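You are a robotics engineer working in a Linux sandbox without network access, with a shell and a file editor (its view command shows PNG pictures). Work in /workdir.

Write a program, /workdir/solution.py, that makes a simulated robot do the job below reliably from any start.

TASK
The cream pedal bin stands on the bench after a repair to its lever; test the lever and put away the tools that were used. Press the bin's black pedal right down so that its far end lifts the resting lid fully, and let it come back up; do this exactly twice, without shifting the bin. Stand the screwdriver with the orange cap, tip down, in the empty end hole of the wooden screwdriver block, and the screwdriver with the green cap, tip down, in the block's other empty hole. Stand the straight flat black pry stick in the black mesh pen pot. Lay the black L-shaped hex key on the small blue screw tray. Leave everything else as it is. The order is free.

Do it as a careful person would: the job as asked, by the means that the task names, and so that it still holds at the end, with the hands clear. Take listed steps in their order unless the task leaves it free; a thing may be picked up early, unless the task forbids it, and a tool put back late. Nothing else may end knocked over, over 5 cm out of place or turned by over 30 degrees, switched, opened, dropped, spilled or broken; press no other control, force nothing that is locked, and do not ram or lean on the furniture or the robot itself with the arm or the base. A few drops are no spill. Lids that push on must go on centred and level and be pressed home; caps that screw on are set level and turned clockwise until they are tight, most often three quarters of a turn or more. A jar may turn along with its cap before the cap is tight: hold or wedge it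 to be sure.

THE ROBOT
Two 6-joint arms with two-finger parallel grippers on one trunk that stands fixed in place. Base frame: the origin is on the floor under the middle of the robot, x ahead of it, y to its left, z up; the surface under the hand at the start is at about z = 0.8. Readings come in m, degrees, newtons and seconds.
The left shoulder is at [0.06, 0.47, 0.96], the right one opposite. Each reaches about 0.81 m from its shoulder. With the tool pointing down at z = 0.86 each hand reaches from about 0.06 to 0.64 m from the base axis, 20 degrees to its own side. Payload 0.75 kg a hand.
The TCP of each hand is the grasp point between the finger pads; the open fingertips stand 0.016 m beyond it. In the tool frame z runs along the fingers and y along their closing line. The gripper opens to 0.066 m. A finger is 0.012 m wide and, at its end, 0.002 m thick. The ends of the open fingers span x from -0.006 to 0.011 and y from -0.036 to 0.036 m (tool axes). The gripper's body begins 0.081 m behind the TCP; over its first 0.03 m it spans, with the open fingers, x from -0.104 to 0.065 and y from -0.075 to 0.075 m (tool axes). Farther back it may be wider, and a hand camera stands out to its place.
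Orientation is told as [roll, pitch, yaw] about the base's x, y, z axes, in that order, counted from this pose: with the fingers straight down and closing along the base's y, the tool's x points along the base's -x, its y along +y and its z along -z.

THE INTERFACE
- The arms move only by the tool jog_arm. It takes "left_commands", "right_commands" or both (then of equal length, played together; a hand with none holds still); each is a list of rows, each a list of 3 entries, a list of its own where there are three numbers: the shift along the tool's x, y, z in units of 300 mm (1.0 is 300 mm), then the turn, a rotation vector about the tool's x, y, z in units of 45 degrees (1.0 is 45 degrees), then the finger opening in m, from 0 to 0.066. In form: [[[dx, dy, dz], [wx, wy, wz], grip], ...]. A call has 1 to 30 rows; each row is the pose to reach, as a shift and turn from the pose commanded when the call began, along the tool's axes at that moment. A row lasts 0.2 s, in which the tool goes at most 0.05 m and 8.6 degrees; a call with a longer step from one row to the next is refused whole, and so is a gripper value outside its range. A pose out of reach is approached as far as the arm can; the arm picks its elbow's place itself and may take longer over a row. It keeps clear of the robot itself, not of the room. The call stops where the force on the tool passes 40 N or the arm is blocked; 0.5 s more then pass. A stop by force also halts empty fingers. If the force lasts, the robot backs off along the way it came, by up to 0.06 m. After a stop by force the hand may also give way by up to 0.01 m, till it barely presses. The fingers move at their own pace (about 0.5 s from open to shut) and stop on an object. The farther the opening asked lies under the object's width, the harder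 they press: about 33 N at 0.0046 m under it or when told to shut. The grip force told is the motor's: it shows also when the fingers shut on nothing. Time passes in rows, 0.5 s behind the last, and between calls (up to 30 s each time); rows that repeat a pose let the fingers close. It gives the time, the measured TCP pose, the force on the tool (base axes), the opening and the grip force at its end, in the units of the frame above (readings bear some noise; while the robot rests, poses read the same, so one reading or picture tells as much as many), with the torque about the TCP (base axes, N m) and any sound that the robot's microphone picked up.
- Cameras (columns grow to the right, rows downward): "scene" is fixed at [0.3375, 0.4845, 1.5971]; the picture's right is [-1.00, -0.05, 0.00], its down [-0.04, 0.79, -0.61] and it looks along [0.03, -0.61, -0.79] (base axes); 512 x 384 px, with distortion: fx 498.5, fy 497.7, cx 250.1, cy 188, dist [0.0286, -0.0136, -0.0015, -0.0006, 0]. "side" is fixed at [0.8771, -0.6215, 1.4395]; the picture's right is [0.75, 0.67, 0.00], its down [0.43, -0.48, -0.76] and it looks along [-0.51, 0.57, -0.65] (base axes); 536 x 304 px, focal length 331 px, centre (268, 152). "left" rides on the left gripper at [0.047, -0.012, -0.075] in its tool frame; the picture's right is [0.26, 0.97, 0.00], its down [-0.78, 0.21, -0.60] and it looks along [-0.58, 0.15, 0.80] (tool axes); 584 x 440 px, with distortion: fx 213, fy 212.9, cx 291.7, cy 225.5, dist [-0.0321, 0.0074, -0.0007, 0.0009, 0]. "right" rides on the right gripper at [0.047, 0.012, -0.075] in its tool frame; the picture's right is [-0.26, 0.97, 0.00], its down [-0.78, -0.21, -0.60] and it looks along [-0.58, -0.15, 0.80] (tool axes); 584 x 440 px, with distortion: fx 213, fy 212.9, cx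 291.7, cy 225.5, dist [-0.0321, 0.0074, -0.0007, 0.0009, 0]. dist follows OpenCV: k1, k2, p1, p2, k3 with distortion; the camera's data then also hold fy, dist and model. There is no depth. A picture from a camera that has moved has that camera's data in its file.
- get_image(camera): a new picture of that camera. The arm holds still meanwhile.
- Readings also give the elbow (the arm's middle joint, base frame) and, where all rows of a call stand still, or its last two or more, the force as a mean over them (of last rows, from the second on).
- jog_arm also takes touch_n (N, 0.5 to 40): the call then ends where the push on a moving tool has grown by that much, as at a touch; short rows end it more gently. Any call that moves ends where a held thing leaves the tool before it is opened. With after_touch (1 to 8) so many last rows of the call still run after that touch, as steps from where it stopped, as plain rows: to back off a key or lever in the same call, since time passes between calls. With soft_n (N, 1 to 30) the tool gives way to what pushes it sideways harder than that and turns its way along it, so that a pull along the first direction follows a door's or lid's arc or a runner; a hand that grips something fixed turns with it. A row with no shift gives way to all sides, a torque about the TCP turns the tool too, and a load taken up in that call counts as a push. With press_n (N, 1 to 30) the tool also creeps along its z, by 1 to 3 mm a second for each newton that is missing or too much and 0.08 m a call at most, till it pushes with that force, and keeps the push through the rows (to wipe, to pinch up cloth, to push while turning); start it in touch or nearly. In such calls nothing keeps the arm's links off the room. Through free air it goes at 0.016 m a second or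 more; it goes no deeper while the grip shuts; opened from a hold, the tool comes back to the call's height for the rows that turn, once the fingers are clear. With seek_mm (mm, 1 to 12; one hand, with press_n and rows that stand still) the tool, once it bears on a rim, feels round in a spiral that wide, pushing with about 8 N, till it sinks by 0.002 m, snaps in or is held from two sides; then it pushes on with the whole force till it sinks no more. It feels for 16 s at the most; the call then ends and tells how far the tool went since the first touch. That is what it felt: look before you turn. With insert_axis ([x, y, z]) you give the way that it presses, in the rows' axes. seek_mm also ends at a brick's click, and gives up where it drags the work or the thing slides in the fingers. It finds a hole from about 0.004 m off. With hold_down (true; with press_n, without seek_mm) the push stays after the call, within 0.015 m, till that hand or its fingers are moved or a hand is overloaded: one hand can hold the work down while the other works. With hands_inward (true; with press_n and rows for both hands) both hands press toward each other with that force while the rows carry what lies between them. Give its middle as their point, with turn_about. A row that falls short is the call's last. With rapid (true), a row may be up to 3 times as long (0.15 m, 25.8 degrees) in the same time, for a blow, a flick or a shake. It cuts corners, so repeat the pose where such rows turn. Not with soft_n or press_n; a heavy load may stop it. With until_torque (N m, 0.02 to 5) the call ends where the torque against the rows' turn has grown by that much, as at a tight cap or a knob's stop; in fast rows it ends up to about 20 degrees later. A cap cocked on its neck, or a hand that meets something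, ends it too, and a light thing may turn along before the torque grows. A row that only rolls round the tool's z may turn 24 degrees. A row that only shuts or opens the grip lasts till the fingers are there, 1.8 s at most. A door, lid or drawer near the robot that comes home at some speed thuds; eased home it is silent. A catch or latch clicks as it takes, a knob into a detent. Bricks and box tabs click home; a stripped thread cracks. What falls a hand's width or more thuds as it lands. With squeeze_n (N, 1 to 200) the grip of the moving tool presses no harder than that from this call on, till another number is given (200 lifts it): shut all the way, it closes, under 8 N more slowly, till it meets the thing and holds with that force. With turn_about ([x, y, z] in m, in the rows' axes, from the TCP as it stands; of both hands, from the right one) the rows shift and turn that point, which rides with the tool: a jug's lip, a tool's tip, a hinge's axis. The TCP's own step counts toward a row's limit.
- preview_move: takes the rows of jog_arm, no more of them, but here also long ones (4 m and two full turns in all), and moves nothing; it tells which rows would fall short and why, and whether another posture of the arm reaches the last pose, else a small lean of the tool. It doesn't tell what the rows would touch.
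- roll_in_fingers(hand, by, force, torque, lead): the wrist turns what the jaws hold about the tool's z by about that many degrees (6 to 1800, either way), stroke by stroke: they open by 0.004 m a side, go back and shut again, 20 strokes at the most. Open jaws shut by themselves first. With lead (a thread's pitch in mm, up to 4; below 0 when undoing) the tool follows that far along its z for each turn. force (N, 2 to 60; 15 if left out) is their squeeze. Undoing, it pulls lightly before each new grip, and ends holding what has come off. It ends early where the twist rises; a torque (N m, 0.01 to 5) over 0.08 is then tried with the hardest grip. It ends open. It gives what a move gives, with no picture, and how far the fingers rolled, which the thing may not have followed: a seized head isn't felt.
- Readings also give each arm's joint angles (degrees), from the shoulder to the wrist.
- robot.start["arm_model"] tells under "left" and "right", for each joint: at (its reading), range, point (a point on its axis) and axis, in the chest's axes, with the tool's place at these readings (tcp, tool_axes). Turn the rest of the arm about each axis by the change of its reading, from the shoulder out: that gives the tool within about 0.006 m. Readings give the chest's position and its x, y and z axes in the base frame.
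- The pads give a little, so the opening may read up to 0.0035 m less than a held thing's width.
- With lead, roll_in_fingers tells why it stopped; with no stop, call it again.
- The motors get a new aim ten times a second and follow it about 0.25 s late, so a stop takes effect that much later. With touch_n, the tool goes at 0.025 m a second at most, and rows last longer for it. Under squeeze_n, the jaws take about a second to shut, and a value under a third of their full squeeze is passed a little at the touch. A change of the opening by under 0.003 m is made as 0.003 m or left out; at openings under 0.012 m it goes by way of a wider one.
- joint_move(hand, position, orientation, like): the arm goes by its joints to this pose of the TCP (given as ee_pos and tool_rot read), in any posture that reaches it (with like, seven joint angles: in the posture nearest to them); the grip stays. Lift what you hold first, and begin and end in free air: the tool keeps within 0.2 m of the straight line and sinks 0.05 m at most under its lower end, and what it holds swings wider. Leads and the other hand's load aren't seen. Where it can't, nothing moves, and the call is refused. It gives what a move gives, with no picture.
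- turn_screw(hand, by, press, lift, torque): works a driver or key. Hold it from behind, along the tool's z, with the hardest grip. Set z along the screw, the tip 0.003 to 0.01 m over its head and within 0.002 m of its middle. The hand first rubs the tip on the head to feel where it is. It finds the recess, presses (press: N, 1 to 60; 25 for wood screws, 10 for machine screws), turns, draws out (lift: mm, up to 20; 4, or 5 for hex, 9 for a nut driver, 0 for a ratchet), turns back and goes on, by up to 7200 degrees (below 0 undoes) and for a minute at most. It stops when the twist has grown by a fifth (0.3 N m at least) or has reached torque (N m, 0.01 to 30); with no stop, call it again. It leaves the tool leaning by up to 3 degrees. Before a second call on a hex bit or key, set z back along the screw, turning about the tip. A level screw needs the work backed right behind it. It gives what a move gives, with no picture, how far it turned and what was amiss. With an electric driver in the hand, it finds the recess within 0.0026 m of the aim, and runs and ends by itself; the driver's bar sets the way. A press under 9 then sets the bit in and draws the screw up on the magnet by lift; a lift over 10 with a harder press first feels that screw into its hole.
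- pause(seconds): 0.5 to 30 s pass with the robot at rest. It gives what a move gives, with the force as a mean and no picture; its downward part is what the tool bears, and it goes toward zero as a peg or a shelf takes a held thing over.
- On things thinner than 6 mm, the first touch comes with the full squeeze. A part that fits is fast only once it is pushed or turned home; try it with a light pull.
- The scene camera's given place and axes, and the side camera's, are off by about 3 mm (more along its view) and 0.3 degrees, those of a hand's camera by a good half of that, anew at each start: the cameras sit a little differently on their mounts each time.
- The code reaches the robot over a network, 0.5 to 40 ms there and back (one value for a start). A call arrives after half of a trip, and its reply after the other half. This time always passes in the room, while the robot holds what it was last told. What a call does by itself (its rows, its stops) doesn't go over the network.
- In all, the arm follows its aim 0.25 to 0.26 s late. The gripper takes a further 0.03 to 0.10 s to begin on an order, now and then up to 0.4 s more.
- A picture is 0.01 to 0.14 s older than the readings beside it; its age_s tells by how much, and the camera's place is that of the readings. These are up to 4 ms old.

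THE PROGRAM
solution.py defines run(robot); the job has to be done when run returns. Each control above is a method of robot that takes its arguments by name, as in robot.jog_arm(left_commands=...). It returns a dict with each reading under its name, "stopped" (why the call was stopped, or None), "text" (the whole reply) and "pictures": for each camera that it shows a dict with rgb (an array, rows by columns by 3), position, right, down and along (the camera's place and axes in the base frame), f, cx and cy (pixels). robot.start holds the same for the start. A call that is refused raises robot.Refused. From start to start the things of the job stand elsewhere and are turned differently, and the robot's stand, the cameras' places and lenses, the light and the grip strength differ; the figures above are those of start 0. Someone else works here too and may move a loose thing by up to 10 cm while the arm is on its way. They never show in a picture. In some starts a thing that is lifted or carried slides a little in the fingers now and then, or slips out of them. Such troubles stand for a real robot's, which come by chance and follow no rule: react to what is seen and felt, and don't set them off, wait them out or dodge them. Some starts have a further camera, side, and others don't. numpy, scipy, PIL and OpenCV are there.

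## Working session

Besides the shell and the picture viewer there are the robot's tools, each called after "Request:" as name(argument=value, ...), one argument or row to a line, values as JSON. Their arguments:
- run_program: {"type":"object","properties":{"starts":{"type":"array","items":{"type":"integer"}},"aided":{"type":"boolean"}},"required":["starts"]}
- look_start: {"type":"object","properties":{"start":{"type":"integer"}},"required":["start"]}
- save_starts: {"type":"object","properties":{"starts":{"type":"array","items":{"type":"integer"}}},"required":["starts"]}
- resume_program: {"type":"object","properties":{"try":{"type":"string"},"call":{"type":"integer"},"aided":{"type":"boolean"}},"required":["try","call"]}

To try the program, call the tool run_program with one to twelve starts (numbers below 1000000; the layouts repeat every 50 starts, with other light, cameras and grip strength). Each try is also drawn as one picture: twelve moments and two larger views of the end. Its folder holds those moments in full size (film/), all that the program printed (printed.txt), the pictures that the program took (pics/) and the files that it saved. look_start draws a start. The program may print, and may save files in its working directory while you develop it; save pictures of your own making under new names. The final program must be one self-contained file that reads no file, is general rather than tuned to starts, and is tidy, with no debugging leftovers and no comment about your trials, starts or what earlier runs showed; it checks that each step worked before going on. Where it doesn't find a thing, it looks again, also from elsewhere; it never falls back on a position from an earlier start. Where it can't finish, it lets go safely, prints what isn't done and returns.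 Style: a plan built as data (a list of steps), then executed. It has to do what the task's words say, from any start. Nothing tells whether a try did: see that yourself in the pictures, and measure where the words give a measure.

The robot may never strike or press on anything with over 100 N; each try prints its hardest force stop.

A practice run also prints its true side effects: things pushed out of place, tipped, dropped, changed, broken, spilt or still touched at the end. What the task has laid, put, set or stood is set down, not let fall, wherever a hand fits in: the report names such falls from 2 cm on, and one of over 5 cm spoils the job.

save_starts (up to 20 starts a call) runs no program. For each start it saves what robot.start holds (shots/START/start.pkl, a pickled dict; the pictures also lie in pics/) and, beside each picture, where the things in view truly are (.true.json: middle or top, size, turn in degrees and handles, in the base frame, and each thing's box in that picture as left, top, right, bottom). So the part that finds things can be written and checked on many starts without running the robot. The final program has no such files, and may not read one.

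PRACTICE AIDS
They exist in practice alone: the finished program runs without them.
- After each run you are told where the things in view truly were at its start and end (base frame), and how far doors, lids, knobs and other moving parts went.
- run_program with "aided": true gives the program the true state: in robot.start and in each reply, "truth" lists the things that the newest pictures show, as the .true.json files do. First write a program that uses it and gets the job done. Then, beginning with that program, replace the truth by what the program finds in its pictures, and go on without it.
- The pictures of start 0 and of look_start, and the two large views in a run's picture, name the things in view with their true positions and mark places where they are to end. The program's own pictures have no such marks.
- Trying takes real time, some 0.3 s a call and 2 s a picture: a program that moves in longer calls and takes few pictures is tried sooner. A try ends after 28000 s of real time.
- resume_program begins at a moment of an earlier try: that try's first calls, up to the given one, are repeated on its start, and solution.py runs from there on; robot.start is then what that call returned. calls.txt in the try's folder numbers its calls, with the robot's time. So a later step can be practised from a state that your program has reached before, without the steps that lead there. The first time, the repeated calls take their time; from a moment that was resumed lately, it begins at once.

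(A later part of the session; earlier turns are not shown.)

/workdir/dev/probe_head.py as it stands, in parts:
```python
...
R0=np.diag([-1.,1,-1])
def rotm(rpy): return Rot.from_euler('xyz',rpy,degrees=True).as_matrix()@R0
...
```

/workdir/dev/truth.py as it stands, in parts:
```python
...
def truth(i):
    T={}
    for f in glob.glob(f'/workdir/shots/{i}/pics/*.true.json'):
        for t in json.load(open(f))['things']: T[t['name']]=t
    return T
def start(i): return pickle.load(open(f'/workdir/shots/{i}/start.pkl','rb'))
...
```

```bash
cd /workdir; ls runs/004_start0 runs/004_start0/*/; head -c 5000 runs/004_start0/printed.txt | cut -c1-900; echo; grep -n "'text'" runs/004_start0/printed.txt | cut -c1-700; cat runs/004_start0/calls.txt | head -20 | cut -c1-300
```

```text
runs/004_start0:
calls.txt
film
film.png
log.pkl
pics
printed.txt
solution.py

runs/004_start0/film/:
00_0s.png
01_3s.png
02_3s.png
03_8s.png
04_15s.png
05_22s.png
06_22s.png
07_29s.png
08_35s.png
09_37s.png
10_37s.png
11_37s.png

runs/004_start0/pics/:
000_left.json
000_left.png
000_right.json
000_right.png
000_scene.json
000_scene.png
000_side.json
000_side.png
002_scene.json
002_scene.png
007_right.json
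007_right.png
009_right.json
009_right.png
011_right.json
011_right.png
014_right.json
014_right.png
016_right.json
016_right.png
018_right.json
018_right.png
020_right.json
020_right.png
023_right.json
023_right.png
025_right.json
025_right.png
027_right.json
027_right.png
030_right.json
030_right.png
032_right.json
032_right.png
035_right.json
035_right.png
037_right.json
037_right.png
039_right.json
039_right.png
042_right.json
042_right.png
044_right.json
044_right.png
045_scene.json
045_scene.png
046_side.json
046_side.png
/workdir/runs/004_start0 True 3.13.15 (main, Aug  5 2026, 12:25:43) [GCC 15.3.0] ['Refused', '_answer', '_n', 'start']
 left t 2.8 err [ 3.2 -1.5 -1.5] [-0.6  0.2 -0.4] F [8.7, -4.3, 4.9] w 0.0661 q [19.7, -28.9, 0.0, 113.8, 0.7, 95.2, 19.3] stop None []
clock: 2.8
left_ee_pos: [0.2532, 0.3985, 1.0785]
left_tool_rot: [-0.6, 0.2, -0.4]
left_ft_force: [8.7, -4.3, 4.9]
left_moment: [-0.13, -0.43, 0.02]
left_gripper_width: 0.0661
left_grip_force: 0.1
left_joint angles: [19.7, -28.9, 0.0, 113.8, 0.7, 95.2, 19.3]
left_elbow: [-0.027, 0.501, 1.251]
right_ee_pos: [0.3024, -0.1836, 1.0848]
right_tool_rot: [-0.3, 0.4, 0.1]
right_ft_force: [-3.0, -2.2, -3.9]
right_moment: [0.11, -0.19, -0.05]
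right_gripper_width: 0.0661
right_grip_force: 0.1
right_joint angles: [49.7, 3.6, 0.0, 80.8, 0.2, 96.1, 49.6]
right_elbow: [0.1112, -0.41, 1.2559]
left joints allow a turn about the tool's z of: [190.0, -150.0]
chest position: [0.0001, -0.0001, 0.96]
chest axes: [[1.0, 0.0, 0.0], [0.0, 1.0, 0.0], [0.0, 0.0, 1.0]]
dict_keys(['stopped', 'text', 'clock', 'left_ee_pos', 'left_tool_rot', 'left_ft_force', 'left_moment', 'left_gripper_width', 'left_grip_force', 'left_joint angles', 'left_elbow', 'right_ee_pos', 'right_tool_rot', 'right_ft_force', 'right_moment', 'right_gripper_width', 'right_grip_force', 'right_joint angles', 'right_elbow', "left joints allow a turn about the tool's z of", 'chest position', 'chest axes', 'truth', 'pictures'])
taken
{'stopped': None, 'text': 'every row is in reach', 'every row is in reach': '', 'truth': [{'name': 'star driver', 'centre': [0.402, -0.03, 0.807], 'size': [0.014, 0.014, 0.135], 'yaw': -90.0, 'tilt': 90, 'foot_top_z': [0.8, 0.814]}, {'name': "orange driver's hole", 'top': [0.61, -0.096, 0.805], 'size': [0.008, 0.008], 'yaw': -90.0}, {'name': 'five point driver', 'centre': [0.422, -0.15, 0.807], 'size': [0.014, 0.014, 0.135], 'yaw': -90.0, 'tilt': 90, 'foot_top_z': [0.8, 0.814]}, {'name': "green driver's hole", 'top': [0.61, -0.132, 0.805], 'size': [0.008, 0.008], 'yaw': -90.0}, {'name': 'nylon pry stick', 'centre': [0.359, 0.04, 0.802], 'size': [0.142, 0.006, 0.004], 'yaw': 162.0, 'tilt': 0, 'foot_top_z': [0.8, 0.804]}, {'name': 'pen pot', 'centre': [0.329, 0.165, 0.849], 'size': [0.08, 0.08, 0.098], 'yaw': -157.0, 'tilt': 0, 'foot_top_z': [0.8, 0.898]}, {'name': 'hex key', 'centre': [0.
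{'stopped': None, 'text': 'right hand would fall short: row 1 (row 1: the arm is stretched; short by 0.27 m and 0.0 degrees; no clear posture reaches the last pose from here)', 'right hand would fall short': 'row 1 (row 1: the arm is stretched; short by 0.27 m and 0.0 degrees; no clear posture reaches the last pose from here)', 'truth': [{'name': 'star driver', 'centre': [0.402, -0.03, 0.807], 'size': [0.014, 0.014, 0.135], 'yaw': -90.0, 'tilt': 90, 'foot_top_z': [0.8, 0.814]}, {'name': "orange driver's hole", 'top': [0.61, -0.096, 0.805], 'size': [0.008, 0.008], 'yaw': -90.0}, {'name': 'five point driver', 'centre': [0.422, -0.15, 0.807], 'size': [0.014, 0.014, 0.135], 'yaw': -90.0, 'tilt': 90, 'foot_top_z': [0.8, 0.814]}, {'name': "green driver's hole", 'top': [0.61, -0.132, 0.805], 'size': [0.008, 0.008], 'yaw': -90.0}, {'name': 'nylon pry stick', 'centre': [0.359, 0.04, 0.802], 'size

23:dict_keys(['stopped', 'text', 'clock', 'left_ee_pos', 'left_tool_rot', 'left_ft_force', 'left_moment', 'left_gripper_width', 'left_grip_force', 'left_joint angles', 'left_elbow', 'right_ee_pos', 'right_tool_rot', 'right_ft_force', 'right_moment', 'right_gripper_width', 'right_grip_force', 'right_joint angles', 'right_elbow', "left joints allow a turn about the tool's z of", 'chest position', 'chest axes', 'truth', 'pictures'])
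25:{'stopped': None, 'text': 'every row is in reach', 'every row is in reach': '', 'truth': [{'name': 'star driver', 'centre': [0.402, -0.03, 0.807], 'size': [0.014, 0.014, 0.135], 'yaw': -90.0, 'tilt': 90, 'foot_top_z': [0.8, 0.814]}, {'name': "orange driver's hole", 'top': [0.61, -0.096, 0.805], 'size': [0.008, 0.008], 'yaw': -90.0}, {'name': 'five point driver', 'centre': [0.422, -0.15, 0.807], 'size': [0.014, 0.014, 0.135], 'yaw': -90.0, 'tilt': 90, 'foot_top_z': [0.8, 0.814]}, {'name': "green driver's hole", 'top': [0.61, -0.132, 0.805], 'size': [0.008, 0.008], 'yaw': -90.0}, {'name': 'nylon pry stick', 'centre': [0.359, 0.04, 0.802], 'size': [0.142, 0.006, 0.004], 'yaw': 162.0, 'tilt':
26:{'stopped': None, 'text': 'right hand would fall short: row 1 (row 1: the arm is stretched; short by 0.27 m and 0.0 degrees; no clear posture reaches the last pose from here)', 'right hand would fall short': 'row 1 (row 1: the arm is stretched; short by 0.27 m and 0.0 degrees; no clear posture reaches the last pose from here)', 'truth': [{'name': 'star driver', 'centre': [0.402, -0.03, 0.807], 'size': [0.014, 0.014, 0.135], 'yaw': -90.0, 'tilt': 90, 'foot_top_z': [0.8, 0.814]}, {'name': "orange driver's hole", 'top': [0.61, -0.096, 0.805], 'size': [0.008, 0.008], 'yaw': -90.0}, {'name': 'five point driver', 'centre': [0.422, -0.15, 0.807], 'size': [0.014, 0.014, 0.135], 'yaw': -90.0, 'til
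27:{'stopped': None, 'text': "right hand would fall short: row 1 (row 1: the arm would meet the robot's body; short by 0.041 m and 0.0 degrees; no clear posture reaches the last pose from here)", 'right hand would fall short': "row 1 (row 1: the arm would meet the robot's body; short by 0.041 m and 0.0 degrees; no clear posture reaches the last pose from here)", 'truth': [{'name': 'star driver', 'centre': [0.402, -0.03, 0.807], 'size': [0.014, 0.014, 0.135], 'yaw': -90.0, 'tilt': 90, 'foot_top_z': [0.8, 0.814]}, {'name': "orange driver's hole", 'top': [0.61, -0.096, 0.805], 'size': [0.008, 0.008], 'yaw': -90.0}, {'name': 'five point driver', 'centre': [0.422, -0.15, 0.807], 'size': [0.014, 0
1 2.8 s jog_arm
2 2.8 s get_image
3 2.9 s preview_move
4 2.9 s preview_move
5 2.9 s preview_move
6 4.5 s jog_arm
7 4.5 s get_image
8 5.7 s jog_arm
9 5.7 s get_image
10 7.1 s jog_arm
11 7.1 s get_image
12 8.5 s jog_arm
13 8.5 s get_image
14 10.1 s jog_arm
15 10.1 s get_image
16 11.5 s jog_arm
17 11.5 s get_image
18 12.9 s jog_arm
19 12.9 s get_image
20 15.1 s jog_arm
```

View /workdir/runs/004_start0/film.png

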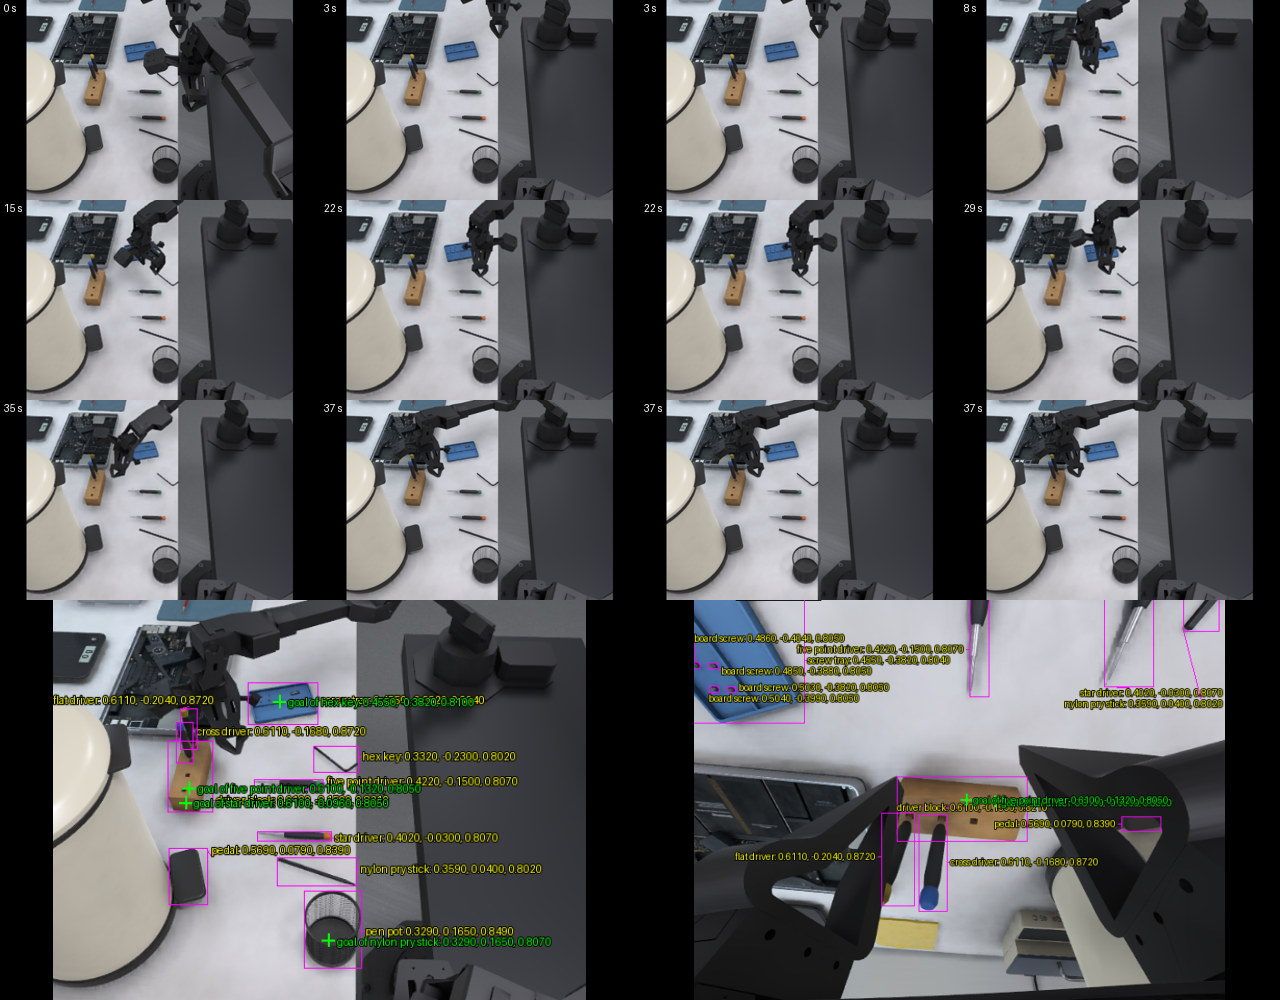

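```bash
cd /workdir; cat > dev/mont.py <<'E'
import cv2,sys,numpy as np
out=sys.argv[1]; cols=int(sys.argv[2]); sc=float(sys.argv[3]); ims=[]
for f in sys.argv[4:]:
    im=cv2.imread(f); c=np.zeros((440,584,3),np.uint8); im=im[:440,:584]; c[:im.shape[0],:im.shape[1]]=im
    c=cv2.resize(c,None,fx=sc,fy=sc,interpolation=cv2.INTER_CUBIC if sc>1 else cv2.INTER_AREA); cv2.putText(c,f.split('/')[-1][:-4],(4,16),0,0.5,(0,0,255),1); ims.append(c)
while len(ims)%cols: ims.append(ims[0]*0)
cv2.imwrite(out,np.vstack([np.hstack(ims[i:i+cols]) for i in range(0,len(ims),cols)]))
E
P=runs/004_start0/pics; python3 dev/mont.py dev/s0.png 3 1 $P/0{07,09,16,20,25,30,37,42,44}_right.png
```

```text
(no output)
```

View /workdir/dev/s0.png

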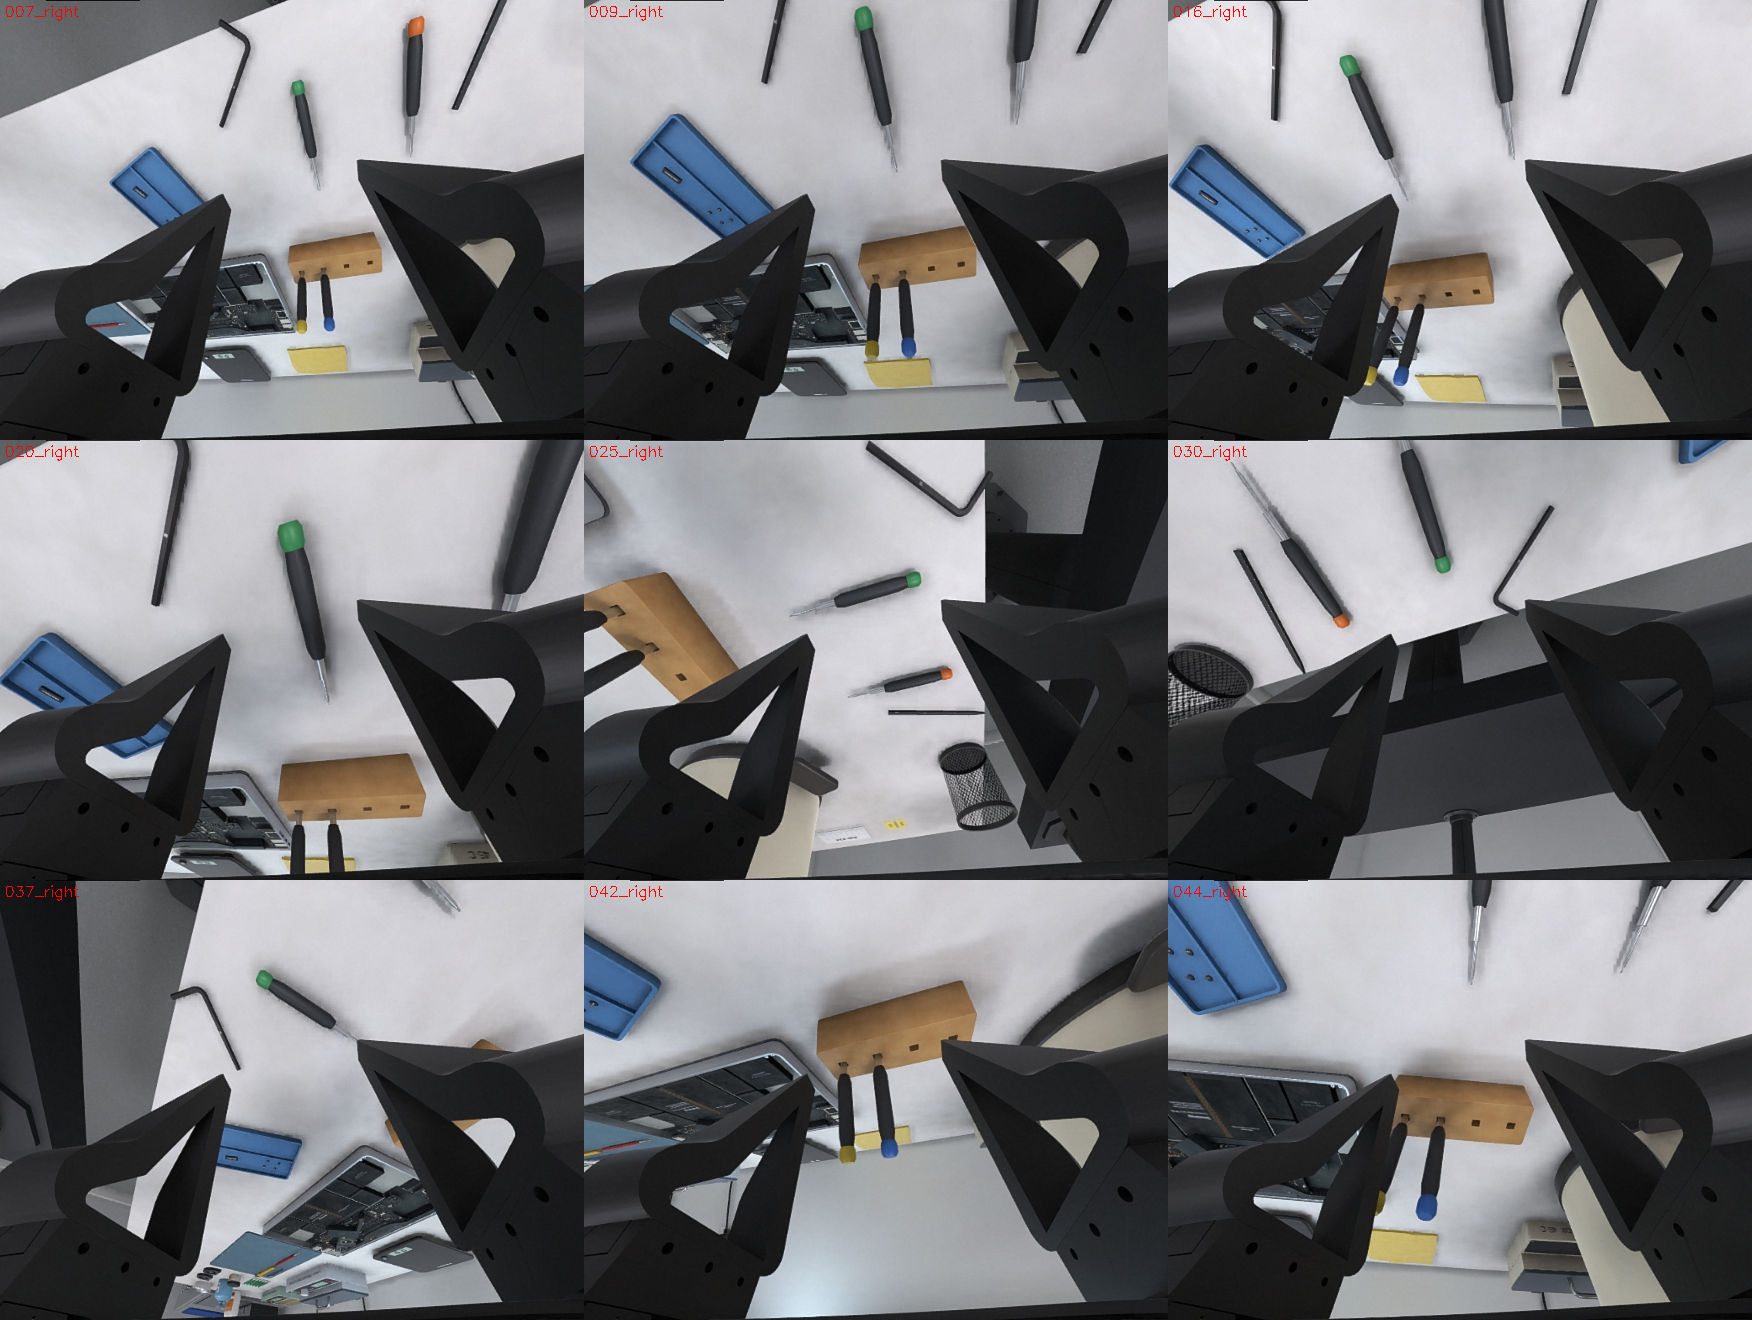

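```bash
cd /workdir; python3 - <<'E'
import cv2,numpy as np
P='runs/004_start0/pics/'
def crop(f,x0,y0,w,h,s): return cv2.resize(cv2.imread(P+f)[y0:y0+h,x0:x0+w],None,fx=s,fy=s,interpolation=cv2.INTER_CUBIC)
a=crop('020_right.png',250,70,110,200,4); b=crop('044_right.png',270,0,110,200,4); c=crop('044_right.png',210,170,170,200,4)
cv2.imwrite('dev/s0.png',np.hstack([a,b,c]))
E
```

```text
(no output)
```

View /workdir/dev/s0.png

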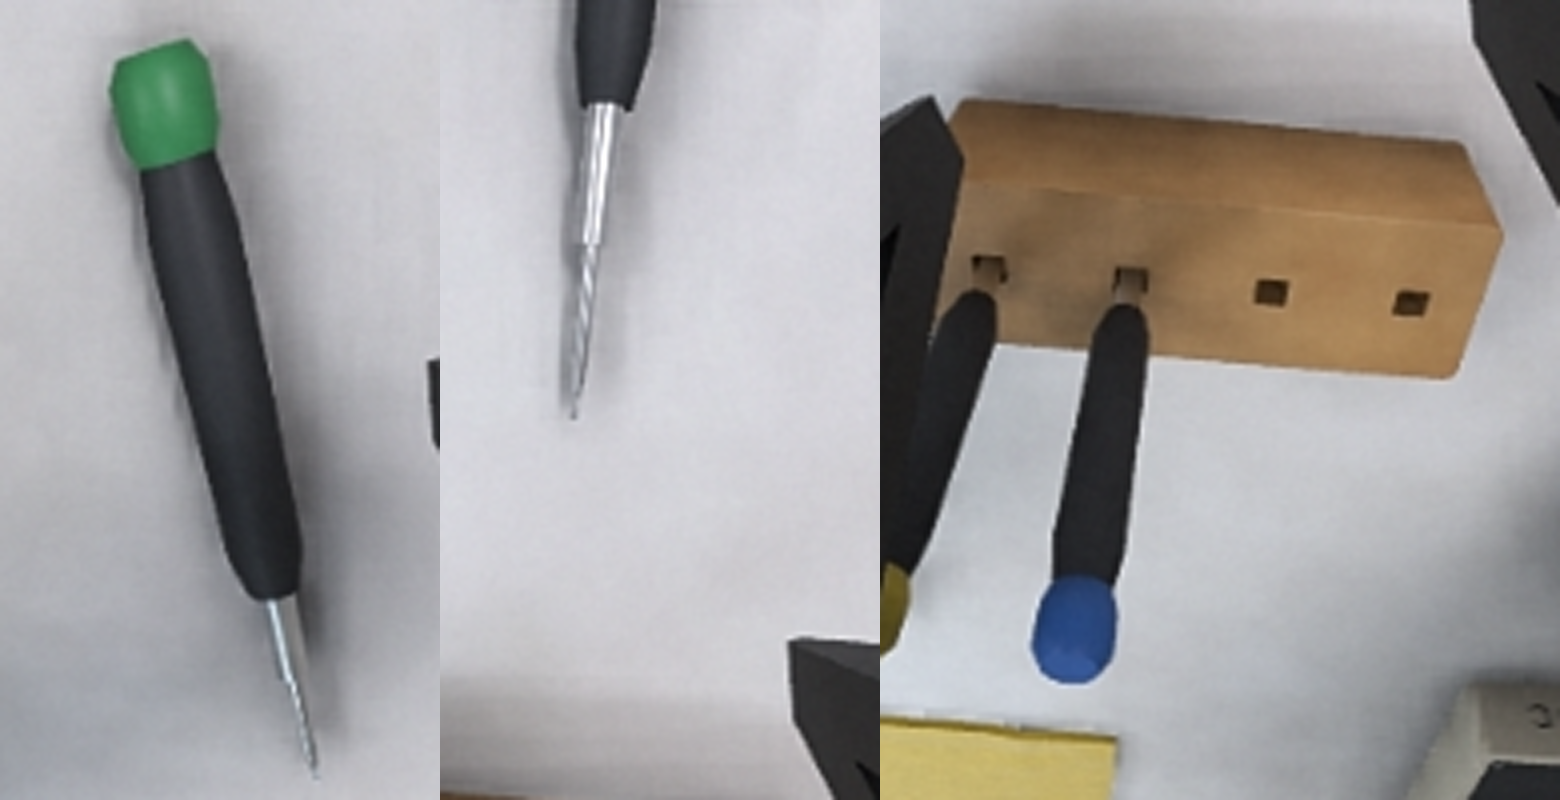

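```bash
cd /workdir; cat > dev/fit0.py <<'E'
import numpy as np, cv2, itertools
from scipy.spatial.transform import Rotation as Rot
from scipy.ndimage import map_coordinates
def rv(w): return cv2.Rodrigues(np.asarray(w,float))[0]
def unit(v): return v/np.linalg.norm(v,axis=-1,keepdims=True)
class View:
    def __init__(s,p):
        s.p=p; s.t=np.array(p['position'],float); R=np.array([p['right'],p['down'],p['along']],float).T
        u,_,v=np.linalg.svd(R); s.R=u@v; s.R0=s.R.copy(); s.t0=s.t.copy()
        s.f=np.array([p['f'],p.get('fy',p['f'])]); s.c=np.array([p['cx'],p['cy']]); s.k=np.array(p.get('dist',np.zeros(5)),float)
        rgb=p['rgb'].astype(np.float32); s.h,s.w=rgb.shape[:2]
        lum=rgb.mean(2); sel=(lum>np.percentile(lum,75))&(lum<np.percentile(lum,97)); white=np.median(rgb[sel],0)
        n=cv2.GaussianBlur(rgb/white,(0,0),0.6); r,g,b=n[...,0],n[...,1],n[...,2]; m=n.max(2); t=n.sum(2)+0.25
        s.n=n
        s.ch={'dark':1-np.clip(n.min(2),0,1),'wood':3*(r-b)/t,'blue':3*(b-r)/t,'green':3*(g-(r+b)/2)/t,'black':1-np.clip(m,0,1)}
    def project(s,X,R=None,t=None):
        Y=(X-(s.t if t is None else t))@(s.R if R is None else R); z=np.maximum(Y[...,2:],1e-3); q=Y[...,:2]/z
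        r2=np.minimum((q*q).sum(-1,keepdims=True),4.); k1,k2,p1,p2,k3=s.k; x,y=q[...,:1],q[...,1:]
        q=q*(1+r2*(k1+r2*(k2+r2*k3)))+np.concatenate([2*p1*x*y+p2*(r2+2*x*x),p1*(r2+2*y*y)+2*p2*x*y],-1)
        return q*s.f+s.c
    def at(s,ch,uv): return map_coordinates(s.ch[ch],[uv[...,1],uv[...,0]],order=1,mode='nearest')
    def inside(s,uv,m=2): return (uv[...,0]>m)&(uv[...,0]<s.w-1-m)&(uv[...,1]>m)&(uv[...,1]<s.h-1-m)
def rod(eye,a,b,r,n,ch):
    d=unit(b-a); P=a+np.linspace(0,1,n)[:,None]*(b-a); N=unit(np.cross(P-eye,d))
    return [(np.vstack([P+r*N,P-r*N]),np.tile(d,(2*n,1)),np.vstack([N,-N]),ch)]
def boxsil(eye,c,R,half,n,ch):
    out=[]; e=(eye-c)@R
    for i in range(3):
        j,k=(i+1)%3,(i+2)%3
        for sj,sk in itertools.product([-1,1],repeat=2):
            if (sj*e[j]>half[j])!=(sk*e[k]>half[k]):
                m=max(2,int(half[i]*2/n)); P=np.zeros((m,3)); P[:,i]=np.linspace(-1,1,m)*max(half[i]-0.007,0.001); P[:,j]=sj*half[j]; P[:,k]=sk*half[k]
                N=sj*R[:,j]+sk*R[:,k]; out.append((c+P@R.T,np.tile(R[:,i],(m,1)),np.tile(N,(m,1)),ch))
    return out
def Rz(a): return rv([0,0,np.radians(a)])
def model(eye,T):
    o=[]
    for n,cap in(('star driver','wood'),('five point driver','green')):
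        c=np.array(T[n]['centre']); d=Rz(T[n]['yaw']+90)[:,0]
        o+=rod(eye,c-d*0.040,c+d*0.008,0.0065,8,'dark')
        o+=[(np.array([c-d*0.0675]),np.array([np.cross(d,c-eye)]),np.array([-d]),'dark')]*2
    for n in('flat driver','cross driver'):
        c=np.array(T[n]['centre']); d=np.array([0,0,-1.]); o+=rod(eye,c-d*0.040,c+d*0.008,0.0065,6,'dark')
    t=T['nylon pry stick']; c=np.array(t['centre']); d=Rz(t['yaw'])[:,0]; o+=rod(eye,c-d*0.05,c+d*0.05,0.003,10,'dark')
    for n,ch in(('driver block','wood'),('screw tray','blue')):
        t=T[n]; o+=boxsil(eye,np.array(t['centre']),Rz(t['yaw']),np.array(t['size'])/2,0.008,ch)
    t=T['pen pot']; 
    return o
def measure(v,parts,span):
    out=[]
    for P,Tn,N,ch in parts:
        u=v.project(P); tu=unit(v.project(P+1e-4*unit(Tn))-u); nu=np.c_[-tu[:,1],tu[:,0]]; nu*=np.sign(((v.project(P+1e-4*N)-u)*nu).sum(1))[:,None]
        s=np.arange(-span-1,span+1.01,0.5); prof=v.at(ch,u[:,None]+s[None,:,None]*nu[:,None]); g=prof[:,:-4]-prof[:,4:]; s=s[2:-2]
        i=np.clip((g*(1-0.4*(s/span)**2)).argmax(1),1,len(s)-2); k=np.arange(len(P)); a,b,c=g[k,i-1],g[k,i],g[k,i+1]
        off=s[i]+0.25*np.clip((a-c)/np.minimum(a-2*b+c,-1e-6),-2,2); ok=(b>0.12)&v.inside(u)&(((P-v.t)@v.R[:,2])>0.02)&(b>=a)&(b>=c)
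        if hasattr(v,'mask'): ok&=map_coordinates(v.mask,[u[:,1],u[:,0]],order=0,mode='nearest')==0
        out.append((P[ok],nu[ok],(u+off[:,None]*nu)[ok]))
    return [np.vstack(a) for a in zip(*out)]
def fitcam(v,T,pivot):
    lum=cv2.GaussianBlur(v.n.max(2),(0,0),1.5); m=cv2.morphologyEx((lum<0.4).astype(np.uint8),cv2.MORPH_OPEN,np.ones((21,21),np.uint8)); n,lab=cv2.connectedComponents(m)
    m=np.isin(lab,[l for l in np.unique(lab[-3]) if l]).astype(np.uint8); v.mask=cv2.dilate(m,np.ones((9,9),np.uint8))
    parts=model(v.t,T); best=None
    g=np.radians(np.array(list(itertools.product(np.arange(-7,7.1,1),np.arange(-7,7.1,1),np.arange(-6,6.1,2)))))
    Rs=Rot.from_rotvec(g@v.R.T).as_matrix(); sc=np.zeros(len(g))
    for P,Tn,N,ch in parts:
        dist=np.linalg.norm(P-v.t,axis=1)[:,None]/v.f[0]; Nn=unit(N)
        for sgn,w in((-2.5,1),(4,-1)):
            X=pivot+np.einsum('nji,mj->nmi',Rs,P+sgn*dist*Nn-pivot); u=v.project(X); ui=v.project(pivot+np.einsum('nji,mj->nmi',Rs,P-pivot))
            sc+=w*(v.at(ch,u)*v.inside(ui)*(map_coordinates(v.mask,[ui[...,1],ui[...,0]],order=0,mode='nearest')==0)).sum(1)
    Q=Rs[sc.argmax()]; v.R=Q@v.R; v.t=pivot+Q@(v.t-pivot)
    for span in(10,8,6,4,3,3,2,2):
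        P,n,u=measure(v,model(v.t,T),span)
        for it in range(3):
            f=lambda x:((v.project(P,rv(x[:3])@v.R,v.t+x[3:])-u)*n).sum(1)
            r=f(np.zeros(6)); J=np.stack([(f(np.eye(6)[i]*1e-5)-r)/1e-5 for i in range(6)],1); w=1/(1+(r/(span*0.25))**2)**2
            H=J.T@(J*w[:,None])+np.diag([100]*3+[1e4]*3); x=-np.linalg.solve(H,J.T@(w*r)); v.R=rv(x[:3])@v.R; v.t=v.t+x[3:]
    v.rms=np.sqrt((w*r*r).sum()/w.sum()); v.nin=int((abs(r)<1).sum()); v.H=H; v.pts=(P,u)
def draw(v,parts,sc=1):
    im=cv2.resize(v.p['rgb'][:,:,::-1].copy(),None,fx=sc,fy=sc,interpolation=cv2.INTER_CUBIC)
    for P,*_ in parts:
        for u in v.project(P):
            if abs(u).max()<2000: cv2.circle(im,tuple(int(round(a)) for a in (u+.5)*sc-.5),1,(0,0,255),-1)
    return im
E
cat > dev/an0.py <<'E'
import sys,pickle; sys.path.insert(0,'/workdir/dev')
from fit0 import *; from truth import *; from probe_head import rotm
np.set_printoptions(precision=1,suppress=True,linewidth=200)
run=sys.argv[1]; L=pickle.load(open(run+'/log.pkl','rb')); T=truth(int(run.split('start')[1])%50)
for n in('flat driver','cross driver','driver block'): assert n in T
ims=[]; out=[]
for tag,o in L:
    if 'left_ee_pos' in o: last=o
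    for c,p in o.get('pictures',{}).items():
        if c not in('left','right'): continue
        v=View(p); tcp=np.array(last[c+'_ee_pos']); fitcam(v,T,tcp); Q=v.R@v.R0.T; w=Rot.from_matrix(Q).as_rotvec(degrees=True); Rt=rotm(last[c+'_tool_rot'])
        e=v.t+Q@(tcp-v.t0)-tcp; sd=np.sqrt(np.diag(np.linalg.inv(v.H)))*0.5
        print(c[0],tcp*100,np.round(last[c+'_tool_rot']),'w',w,'wt',Rt.T@w,'e',e*1000,'n',v.nin,'rms %.2f'%v.rms,'sd %.2f %.1f'%(np.degrees(sd[:3].max()),sd[3:].max()*1000))
        ims.append(draw(v,model(v.t,T))); out.append(dict(hand=c,q=last[c+'_joint angles'],tcp=tcp,Rt=Rt,Q=Q,e=e,H=v.H,n=v.nin,F=last[c+'_ft_force'],M=last[c+'_moment'],t=v.t,t0=v.t0))
pickle.dump((L[0][1]['arm_model'],out),open(run+'/err.pkl','wb'))
ims=ims[::max(1,len(ims)//9)][:9]
while len(ims)%3: ims.append(ims[0]*0)
cv2.imwrite('dev/s0.png',np.vstack([np.hstack(ims[i:i+3]) for i in range(0,len(ims),3)]))
E
time python3 dev/an0.py runs/004_start0
```

```text
r [ 30.3 -18.4 108.5] [-0.  0.  0.] w [-1.9  0.6 -0.2] wt [1.9 0.6 0.2] e [-2.6 -7.   0.9] n 129 rms 0.21 sd 0.17 1.5
l [ 27.7   8.8 108.4] [1. 0. 0.] w [ 1.6 -3.4  2.2] wt [-1.6 -3.3 -2.2] e [-0.2 -6.1  1.2] n 57 rms 0.15 sd 0.26 1.8
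r [ 39.7 -15.2 100.2] [-0.  0.  0.] w [-2.1  0.9 -0.3] wt [2.1 0.9 0.3] e [-1.8 -4.1  2.8] n 116 rms 0.21 sd 0.11 0.6
r [ 44.7 -15.1  95.2] [-0.  1.  0.] w [-2.   0.9 -0.1] wt [2.  0.9 0.2] e [-2.2 -4.   3. ] n 95 rms 0.23 sd 0.11 0.7
r [ 45.  -24.8  94. ] [-1.  2.  0.] w [-1.9  1.3 -0.3] wt [1.9 1.3 0.4] e [-1.4 -1.9  2.6] n 67 rms 0.24 sd 0.12 0.5
r [ 45.  -15.2  95.1] [0. 0. 0.] w [-2.   1.1 -0.1] wt [2.  1.1 0.1] e [-2.2 -4.5  2.9] n 97 rms 0.24 sd 0.11 0.7
r [45.1 -5.  95.4] [0. 0. 0.] w [-5.   3.3  0. ] wt [ 5.   3.3 -0. ] e [-11.3 -13.4 -16.7] n 113 rms 0.24 sd 0.12 0.8
r [ 45.  -14.9  93.6] [-1.  2.  0.] w [-0.7 -0.7  0.1] wt [ 0.7 -0.7 -0. ] e [ 3.2  1.5 13.4] n 94 rms 0.25 sd 0.13 0.7
r [ 39.9 -15.1  86. ] [-1.  1.  0.] w [-2.   1.3  0.1] wt [ 2.   1.3 -0. ] e [ 0.2 -4.4  2.8] n 87 rms 0.25 sd 0.05 0.3
r [ 39.8 -15.2  93.5] [ 0.  2. 45.] w [-1.5  1.8  0.3] wt [-0.2  2.3 -0.3] e [ 1.2 -6.8  3.3] n 56 rms 0.15 sd 0.25 1.1
r [ 39.9 -15.1  93.7] [ 1.  1. 90.] w [-1.6  1.  -0.2] wt [-1.   1.6  0.2] e [-2.6 -7.2  3.9] n 86 rms 0.23 sd 0.19 0.9
r [ 39.9 -15.1  93.8] [  2.  -0. 135.] w [-1.1  1.6  0.4] wt [-1.9 -0.3 -0.4] e [ 2.9 -8.1  1.5] n 57 rms 0.19 sd 0.28 1.5
r [ 35.2 -14.9  94.2] [  1.  -1. 178.] w [-2.   1.2 -0.7] wt [-2.1 -1.1  0.7] e [ 1.9 -6.4  3. ] n 54 rms 0.25 sd 0.40 1.5
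r [ 39.8 -15.   95.2] [ 0. -0. 91.] w [-1.5  0.9 -0.1] wt [-0.9  1.5  0.1] e [-2.9 -7.6  3.5] n 95 rms 0.25 sd 0.19 1.0
r [ 39.9 -15.1  95.2] [0. 0. 0.] w [-2.   0.9 -0.1] wt [2.  0.9 0.1] e [-0.8 -4.9  2.3] n 112 rms 0.22 sd 0.09 0.5
r [ 39.9 -15.   95.2] [  0.   0. -44.] w [-3.2 -0.6  0.3] wt [ 1.9 -2.6 -0.3] e [-3.6 -2.9 -4.2] n 53 rms 0.18 sd 0.31 1.3
r [ 45.1 -15.   93.8] [ -1. -29.  -0.] w [-2.5 -0.6 -0.8] wt [ 2.6 -0.6 -0.5] e [-2.1 -6.  -2.5] n 80 rms 0.22 sd 0.20 1.0
r [ 51.8 -15.1  93.1] [  0. -30.  -0.] w [-2.1 -0.6 -0.8] wt [ 2.3 -0.6 -0.4] e [-3.7 -4.8 -1.3] n 73 rms 0.19 sd 0.29 0.9
r [ 51.9 -14.9  93.1] [ 0.  0. 20.] w [-1.1  1.3  0.1] wt [ 0.6  1.6 -0.1] e [-2.9 -5.4  4.8] n 69 rms 0.19 sd 0.36 1.3
real	0m6.971s
user	0m6.953s
sys	0m0.151s
```

View /workdir/dev/s0.png

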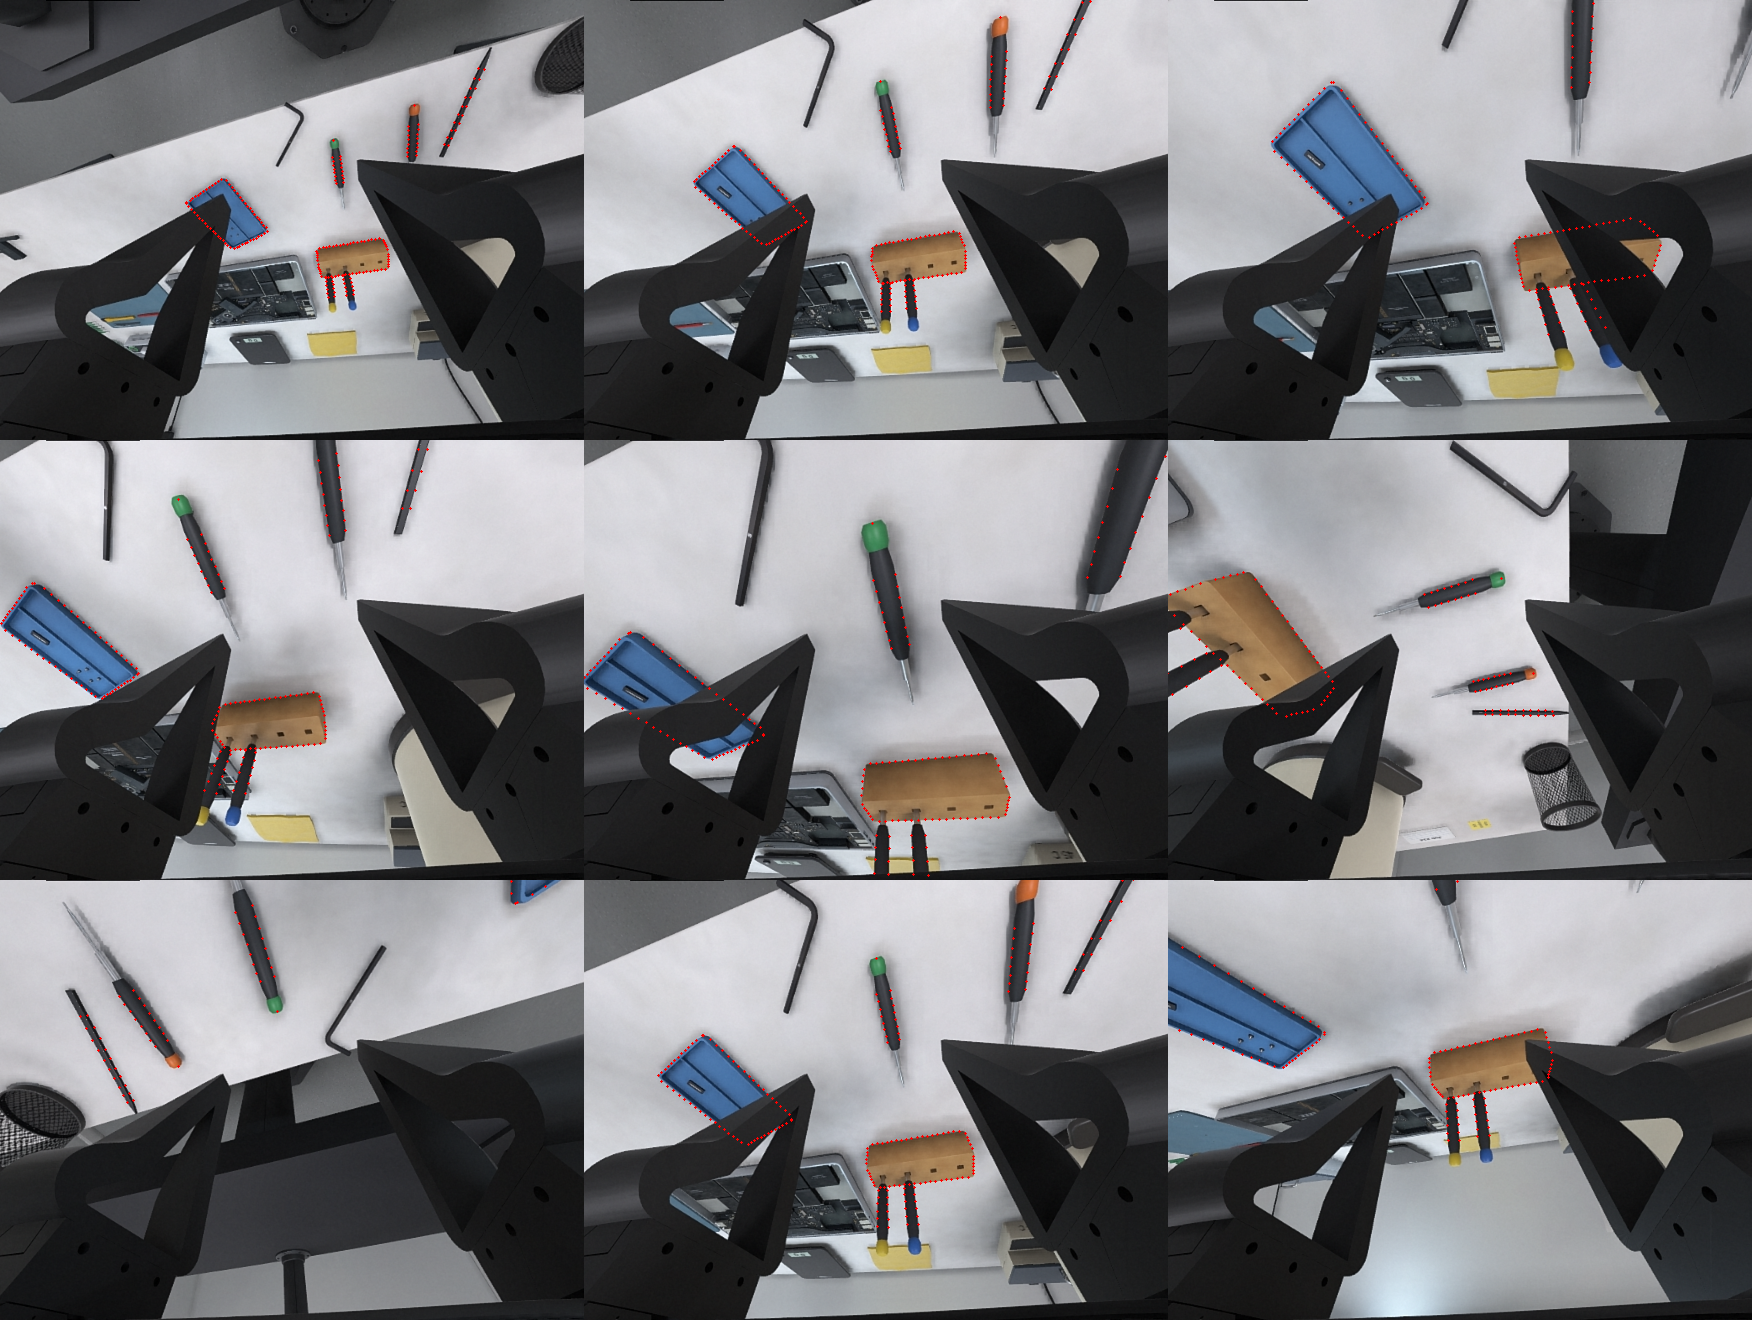

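```bash
cd /workdir; cat > dev/kin.py <<'E'
import numpy as np
from scipy.spatial.transform import Rotation as Rot
def Ry(a): c,s=np.cos(a),np.sin(a); return np.array([[c,0,s],[0,1,0],[-s,0,c]])
def Rzr(a): c,s=np.cos(a),np.sin(a); return np.array([[c,-s,0],[s,c,0],[0,0,1]])
L1=np.hypot(0.3,0.05955); A1=np.arctan2(0.05955,0.3); L2=0.3; L3=0.1997
SH={'left':np.array([0.06,0.47,0.96]),'right':np.array([0.06,-0.47,0.96])}
LO=np.radians([-168,-100,8,-168,-100,-168]); HI=np.radians([168,66,172,168,121,168])
def q6(h,q7):
    q=np.radians(np.delete(np.array(q7,float),2)); return q*[-1,1,1,-1,1,-1] if h=='left' else q
def q7(h,q):
    q=np.degrees(q*[-1,1,1,-1,1,-1] if h=='left' else q); return np.insert(q,2,0).tolist()
def fk(h,q,full=False):
    A=Rzr(q[0]); E=SH[h]+A@Ry(q[1]+A1)[:,2]*L1; B=A@Ry(q[1]+q[2]); W=E+B[:,2]*L2; C=B@Rzr(q[3]); R=C@Ry(q[4])@Rzr(q[5]); p=W+R[:,2]*L3
    if full: return p,R,np.array([SH[h],SH[h],E,W,W,W]),np.array([[0,0,1],A[:,1],A[:,1],B[:,2],C[:,1],R[:,2]])
    return p,R
def jac(h,q):
    p,R,P,A=fk(h,q,True); return np.vstack([np.cross(A,p-P).T,A.T])
def ik(h,p,R,lim=True):
    W=p-R[:,2]*L3-SH[h]; d=np.linalg.norm(W)
    if d>=L1+L2-1e-4: return []
    q0=np.arctan2(W[1],W[0]); g=np.arctan2(np.hypot(W[0],W[1]),W[2]); a=np.arccos((L1*L1+d*d-L2*L2)/(2*L1*d)); b=np.arccos((L2*L2+d*d-L1*L1)/(2*L2*d))
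    q1=g-a-A1; q2=g+b-q1; M=(Rzr(q0)@Ry(q1+q2)).T@R; out=[]
    for s in(1,-1):
        q=np.array([q0,q1,q2,np.arctan2(s*M[1,2],s*M[0,2]),s*np.arccos(np.clip(M[2,2],-1,1)),np.arctan2(s*M[2,1],-s*M[2,0])])
        if not lim or ((q>LO)&(q<HI)).all(): out.append(q)
    return out
def near(h,p,R,q):
    s=ik(h,p,R,False); return min(s,key=lambda a:abs(a-q).sum())
E
python3 - <<'E'
import sys,pickle; sys.path.insert(0,'dev')
from kin import *; from probe_head import rotm; from fit0 import *; from truth import *
np.set_printoptions(precision=2,suppress=True,linewidth=200)
L=pickle.load(open('runs/004_start0/log.pkl','rb'))
for tag,o in L:
    if tag[0]=='go':
        h=tag[1]; q=q6(h,o[h+'_joint angles']); p,R=fk(h,q); qc=near(h,tag[3],tag[4],q)
        print((p-o[h+'_ee_pos'])*1000,Rot.from_matrix(R@rotm(o[h+'_tool_rot']).T).as_rotvec(degrees=True),'lag',np.degrees(q-qc))
ims=[]
for i,c in[(16,'scene'),(5,'scene'),(4,'scene')]:
    v=View(start(i)['pictures'][c]); xs=np.arange(0.9,-0.4,-0.002); ys=np.arange(0.7,-0.7,-0.002)
    X=np.stack(np.broadcast_arrays(xs[:,None],ys[None],0.833),-1); u=v.project(X).astype(np.float32)
    im=cv2.remap(v.p['rgb'][:,:,::-1],u[...,0],u[...,1],cv2.INTER_LINEAR); im=(255*(im/255.)**0.6).astype(np.uint8)
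    for x in np.arange(-0.3,0.9,0.1): r=int(round((0.9-x)/0.002)); im[r,::4]=(0,0,255); cv2.putText(im,'%.1f'%x,(0,r),0,0.4,(0,0,255))
    for y in np.arange(-0.6,0.7,0.1): r=int(round((0.7-y)/0.002)); im[::4,r]=(0,0,255); cv2.putText(im,'%.1f'%y,(r,10),0,0.4,(0,0,255))
    ims.append(im)
cv2.imwrite('dev/s0.png',np.hstack(ims))
E
```

```text
[-0.44 -0.1  -0.1 ] [-0.02  0.12 -0.06] lag [ 0.52  0.64 -0.13 -0.7  -0.41  0.92]
[ 0.02  0.07 -0.25] [-0.06  0.07  0.09] lag [ 0.04 -0.34  0.13  0.2   0.82 -0.16]
[-0.1  -0.18 -0.09] [0.01 0.07 0.08] lag [ 0.03 -0.27  0.02  0.2   0.95 -0.17]
[-0.32  0.3  -0.44] [-0.03  0.11  0.02] lag [ 0.17  1.89 -0.96  0.3   0.87 -0.03]
[-0.27  0.06 -0.2 ] [-0.07  0.08  0.08] lag [-0.27 -0.17  0.12  0.2   0.25 -0.57]
[-0.37  0.11  0.24] [-0.02  0.    0.05] lag [-0.12  1.5  -3.73  0.2   2.04 -0.32]
[ 0.22 -0.2  -0.08] [-0.04  0.03 -0.04] lag [ 0.03  2.33 -1.18  0.2   1.05 -0.07]
[0.04 0.37 0.64] [ 0.04 -0.01  0.1 ] lag [-0.06  1.48 -0.55  0.2   0.67 -0.36]
[ 0.12 -0.31  0.52] [0.04 0.04 0.08] lag [-0.06  1.58  0.34  0.1   0.27  0.14]
[0.43 0.04 0.11] [-0.04  0.    0.01] lag [-0.06  1.58 -0.06  0.    0.27  0.34]
[ 0.12 -0.09  0.22] [-0.03 -0.04 -0.02] lag [-0.06  1.48 -0.06  0.1   0.27  0.04]
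[0.04 0.33 0.28] [ 0.08 -0.08  0.06] lag [-0.12  1.67 -0.88  0.1   0.51  0.28]
[ 0.21 -0.38 -0.07] [-0.13  0.07 -0.02] lag [ 0.14 -0.42  0.24  0.1   0.17 -0.46]
[ 0.01 -0.3  -0.57] [ 0.    0.14 -0.02] lag [-0.06 -0.22  0.04  0.1   0.27 -0.46]
[ 0.18  0.01 -0.05] [ 0.07  0.06 -0.06] lag [-0.06 -0.22 -0.06  0.3   0.27 -0.76]
[-0.15  0.32  0.41] [-0.03  0.02  0.04] lag [-0.2   1.58 -0.65  0.68  0.46 -0.05]
[0.07 0.03 0.28] [ 0.05  0.01 -0.05] lag [-0.02 -0.56  0.56  0.46 -0.13 -0.06]
[-0.12 -0.05  0.06] [-0.01  0.02  0.1 ] lag [ 0.08 -0.07 -0.12  0.1   0.2   0.08]
```

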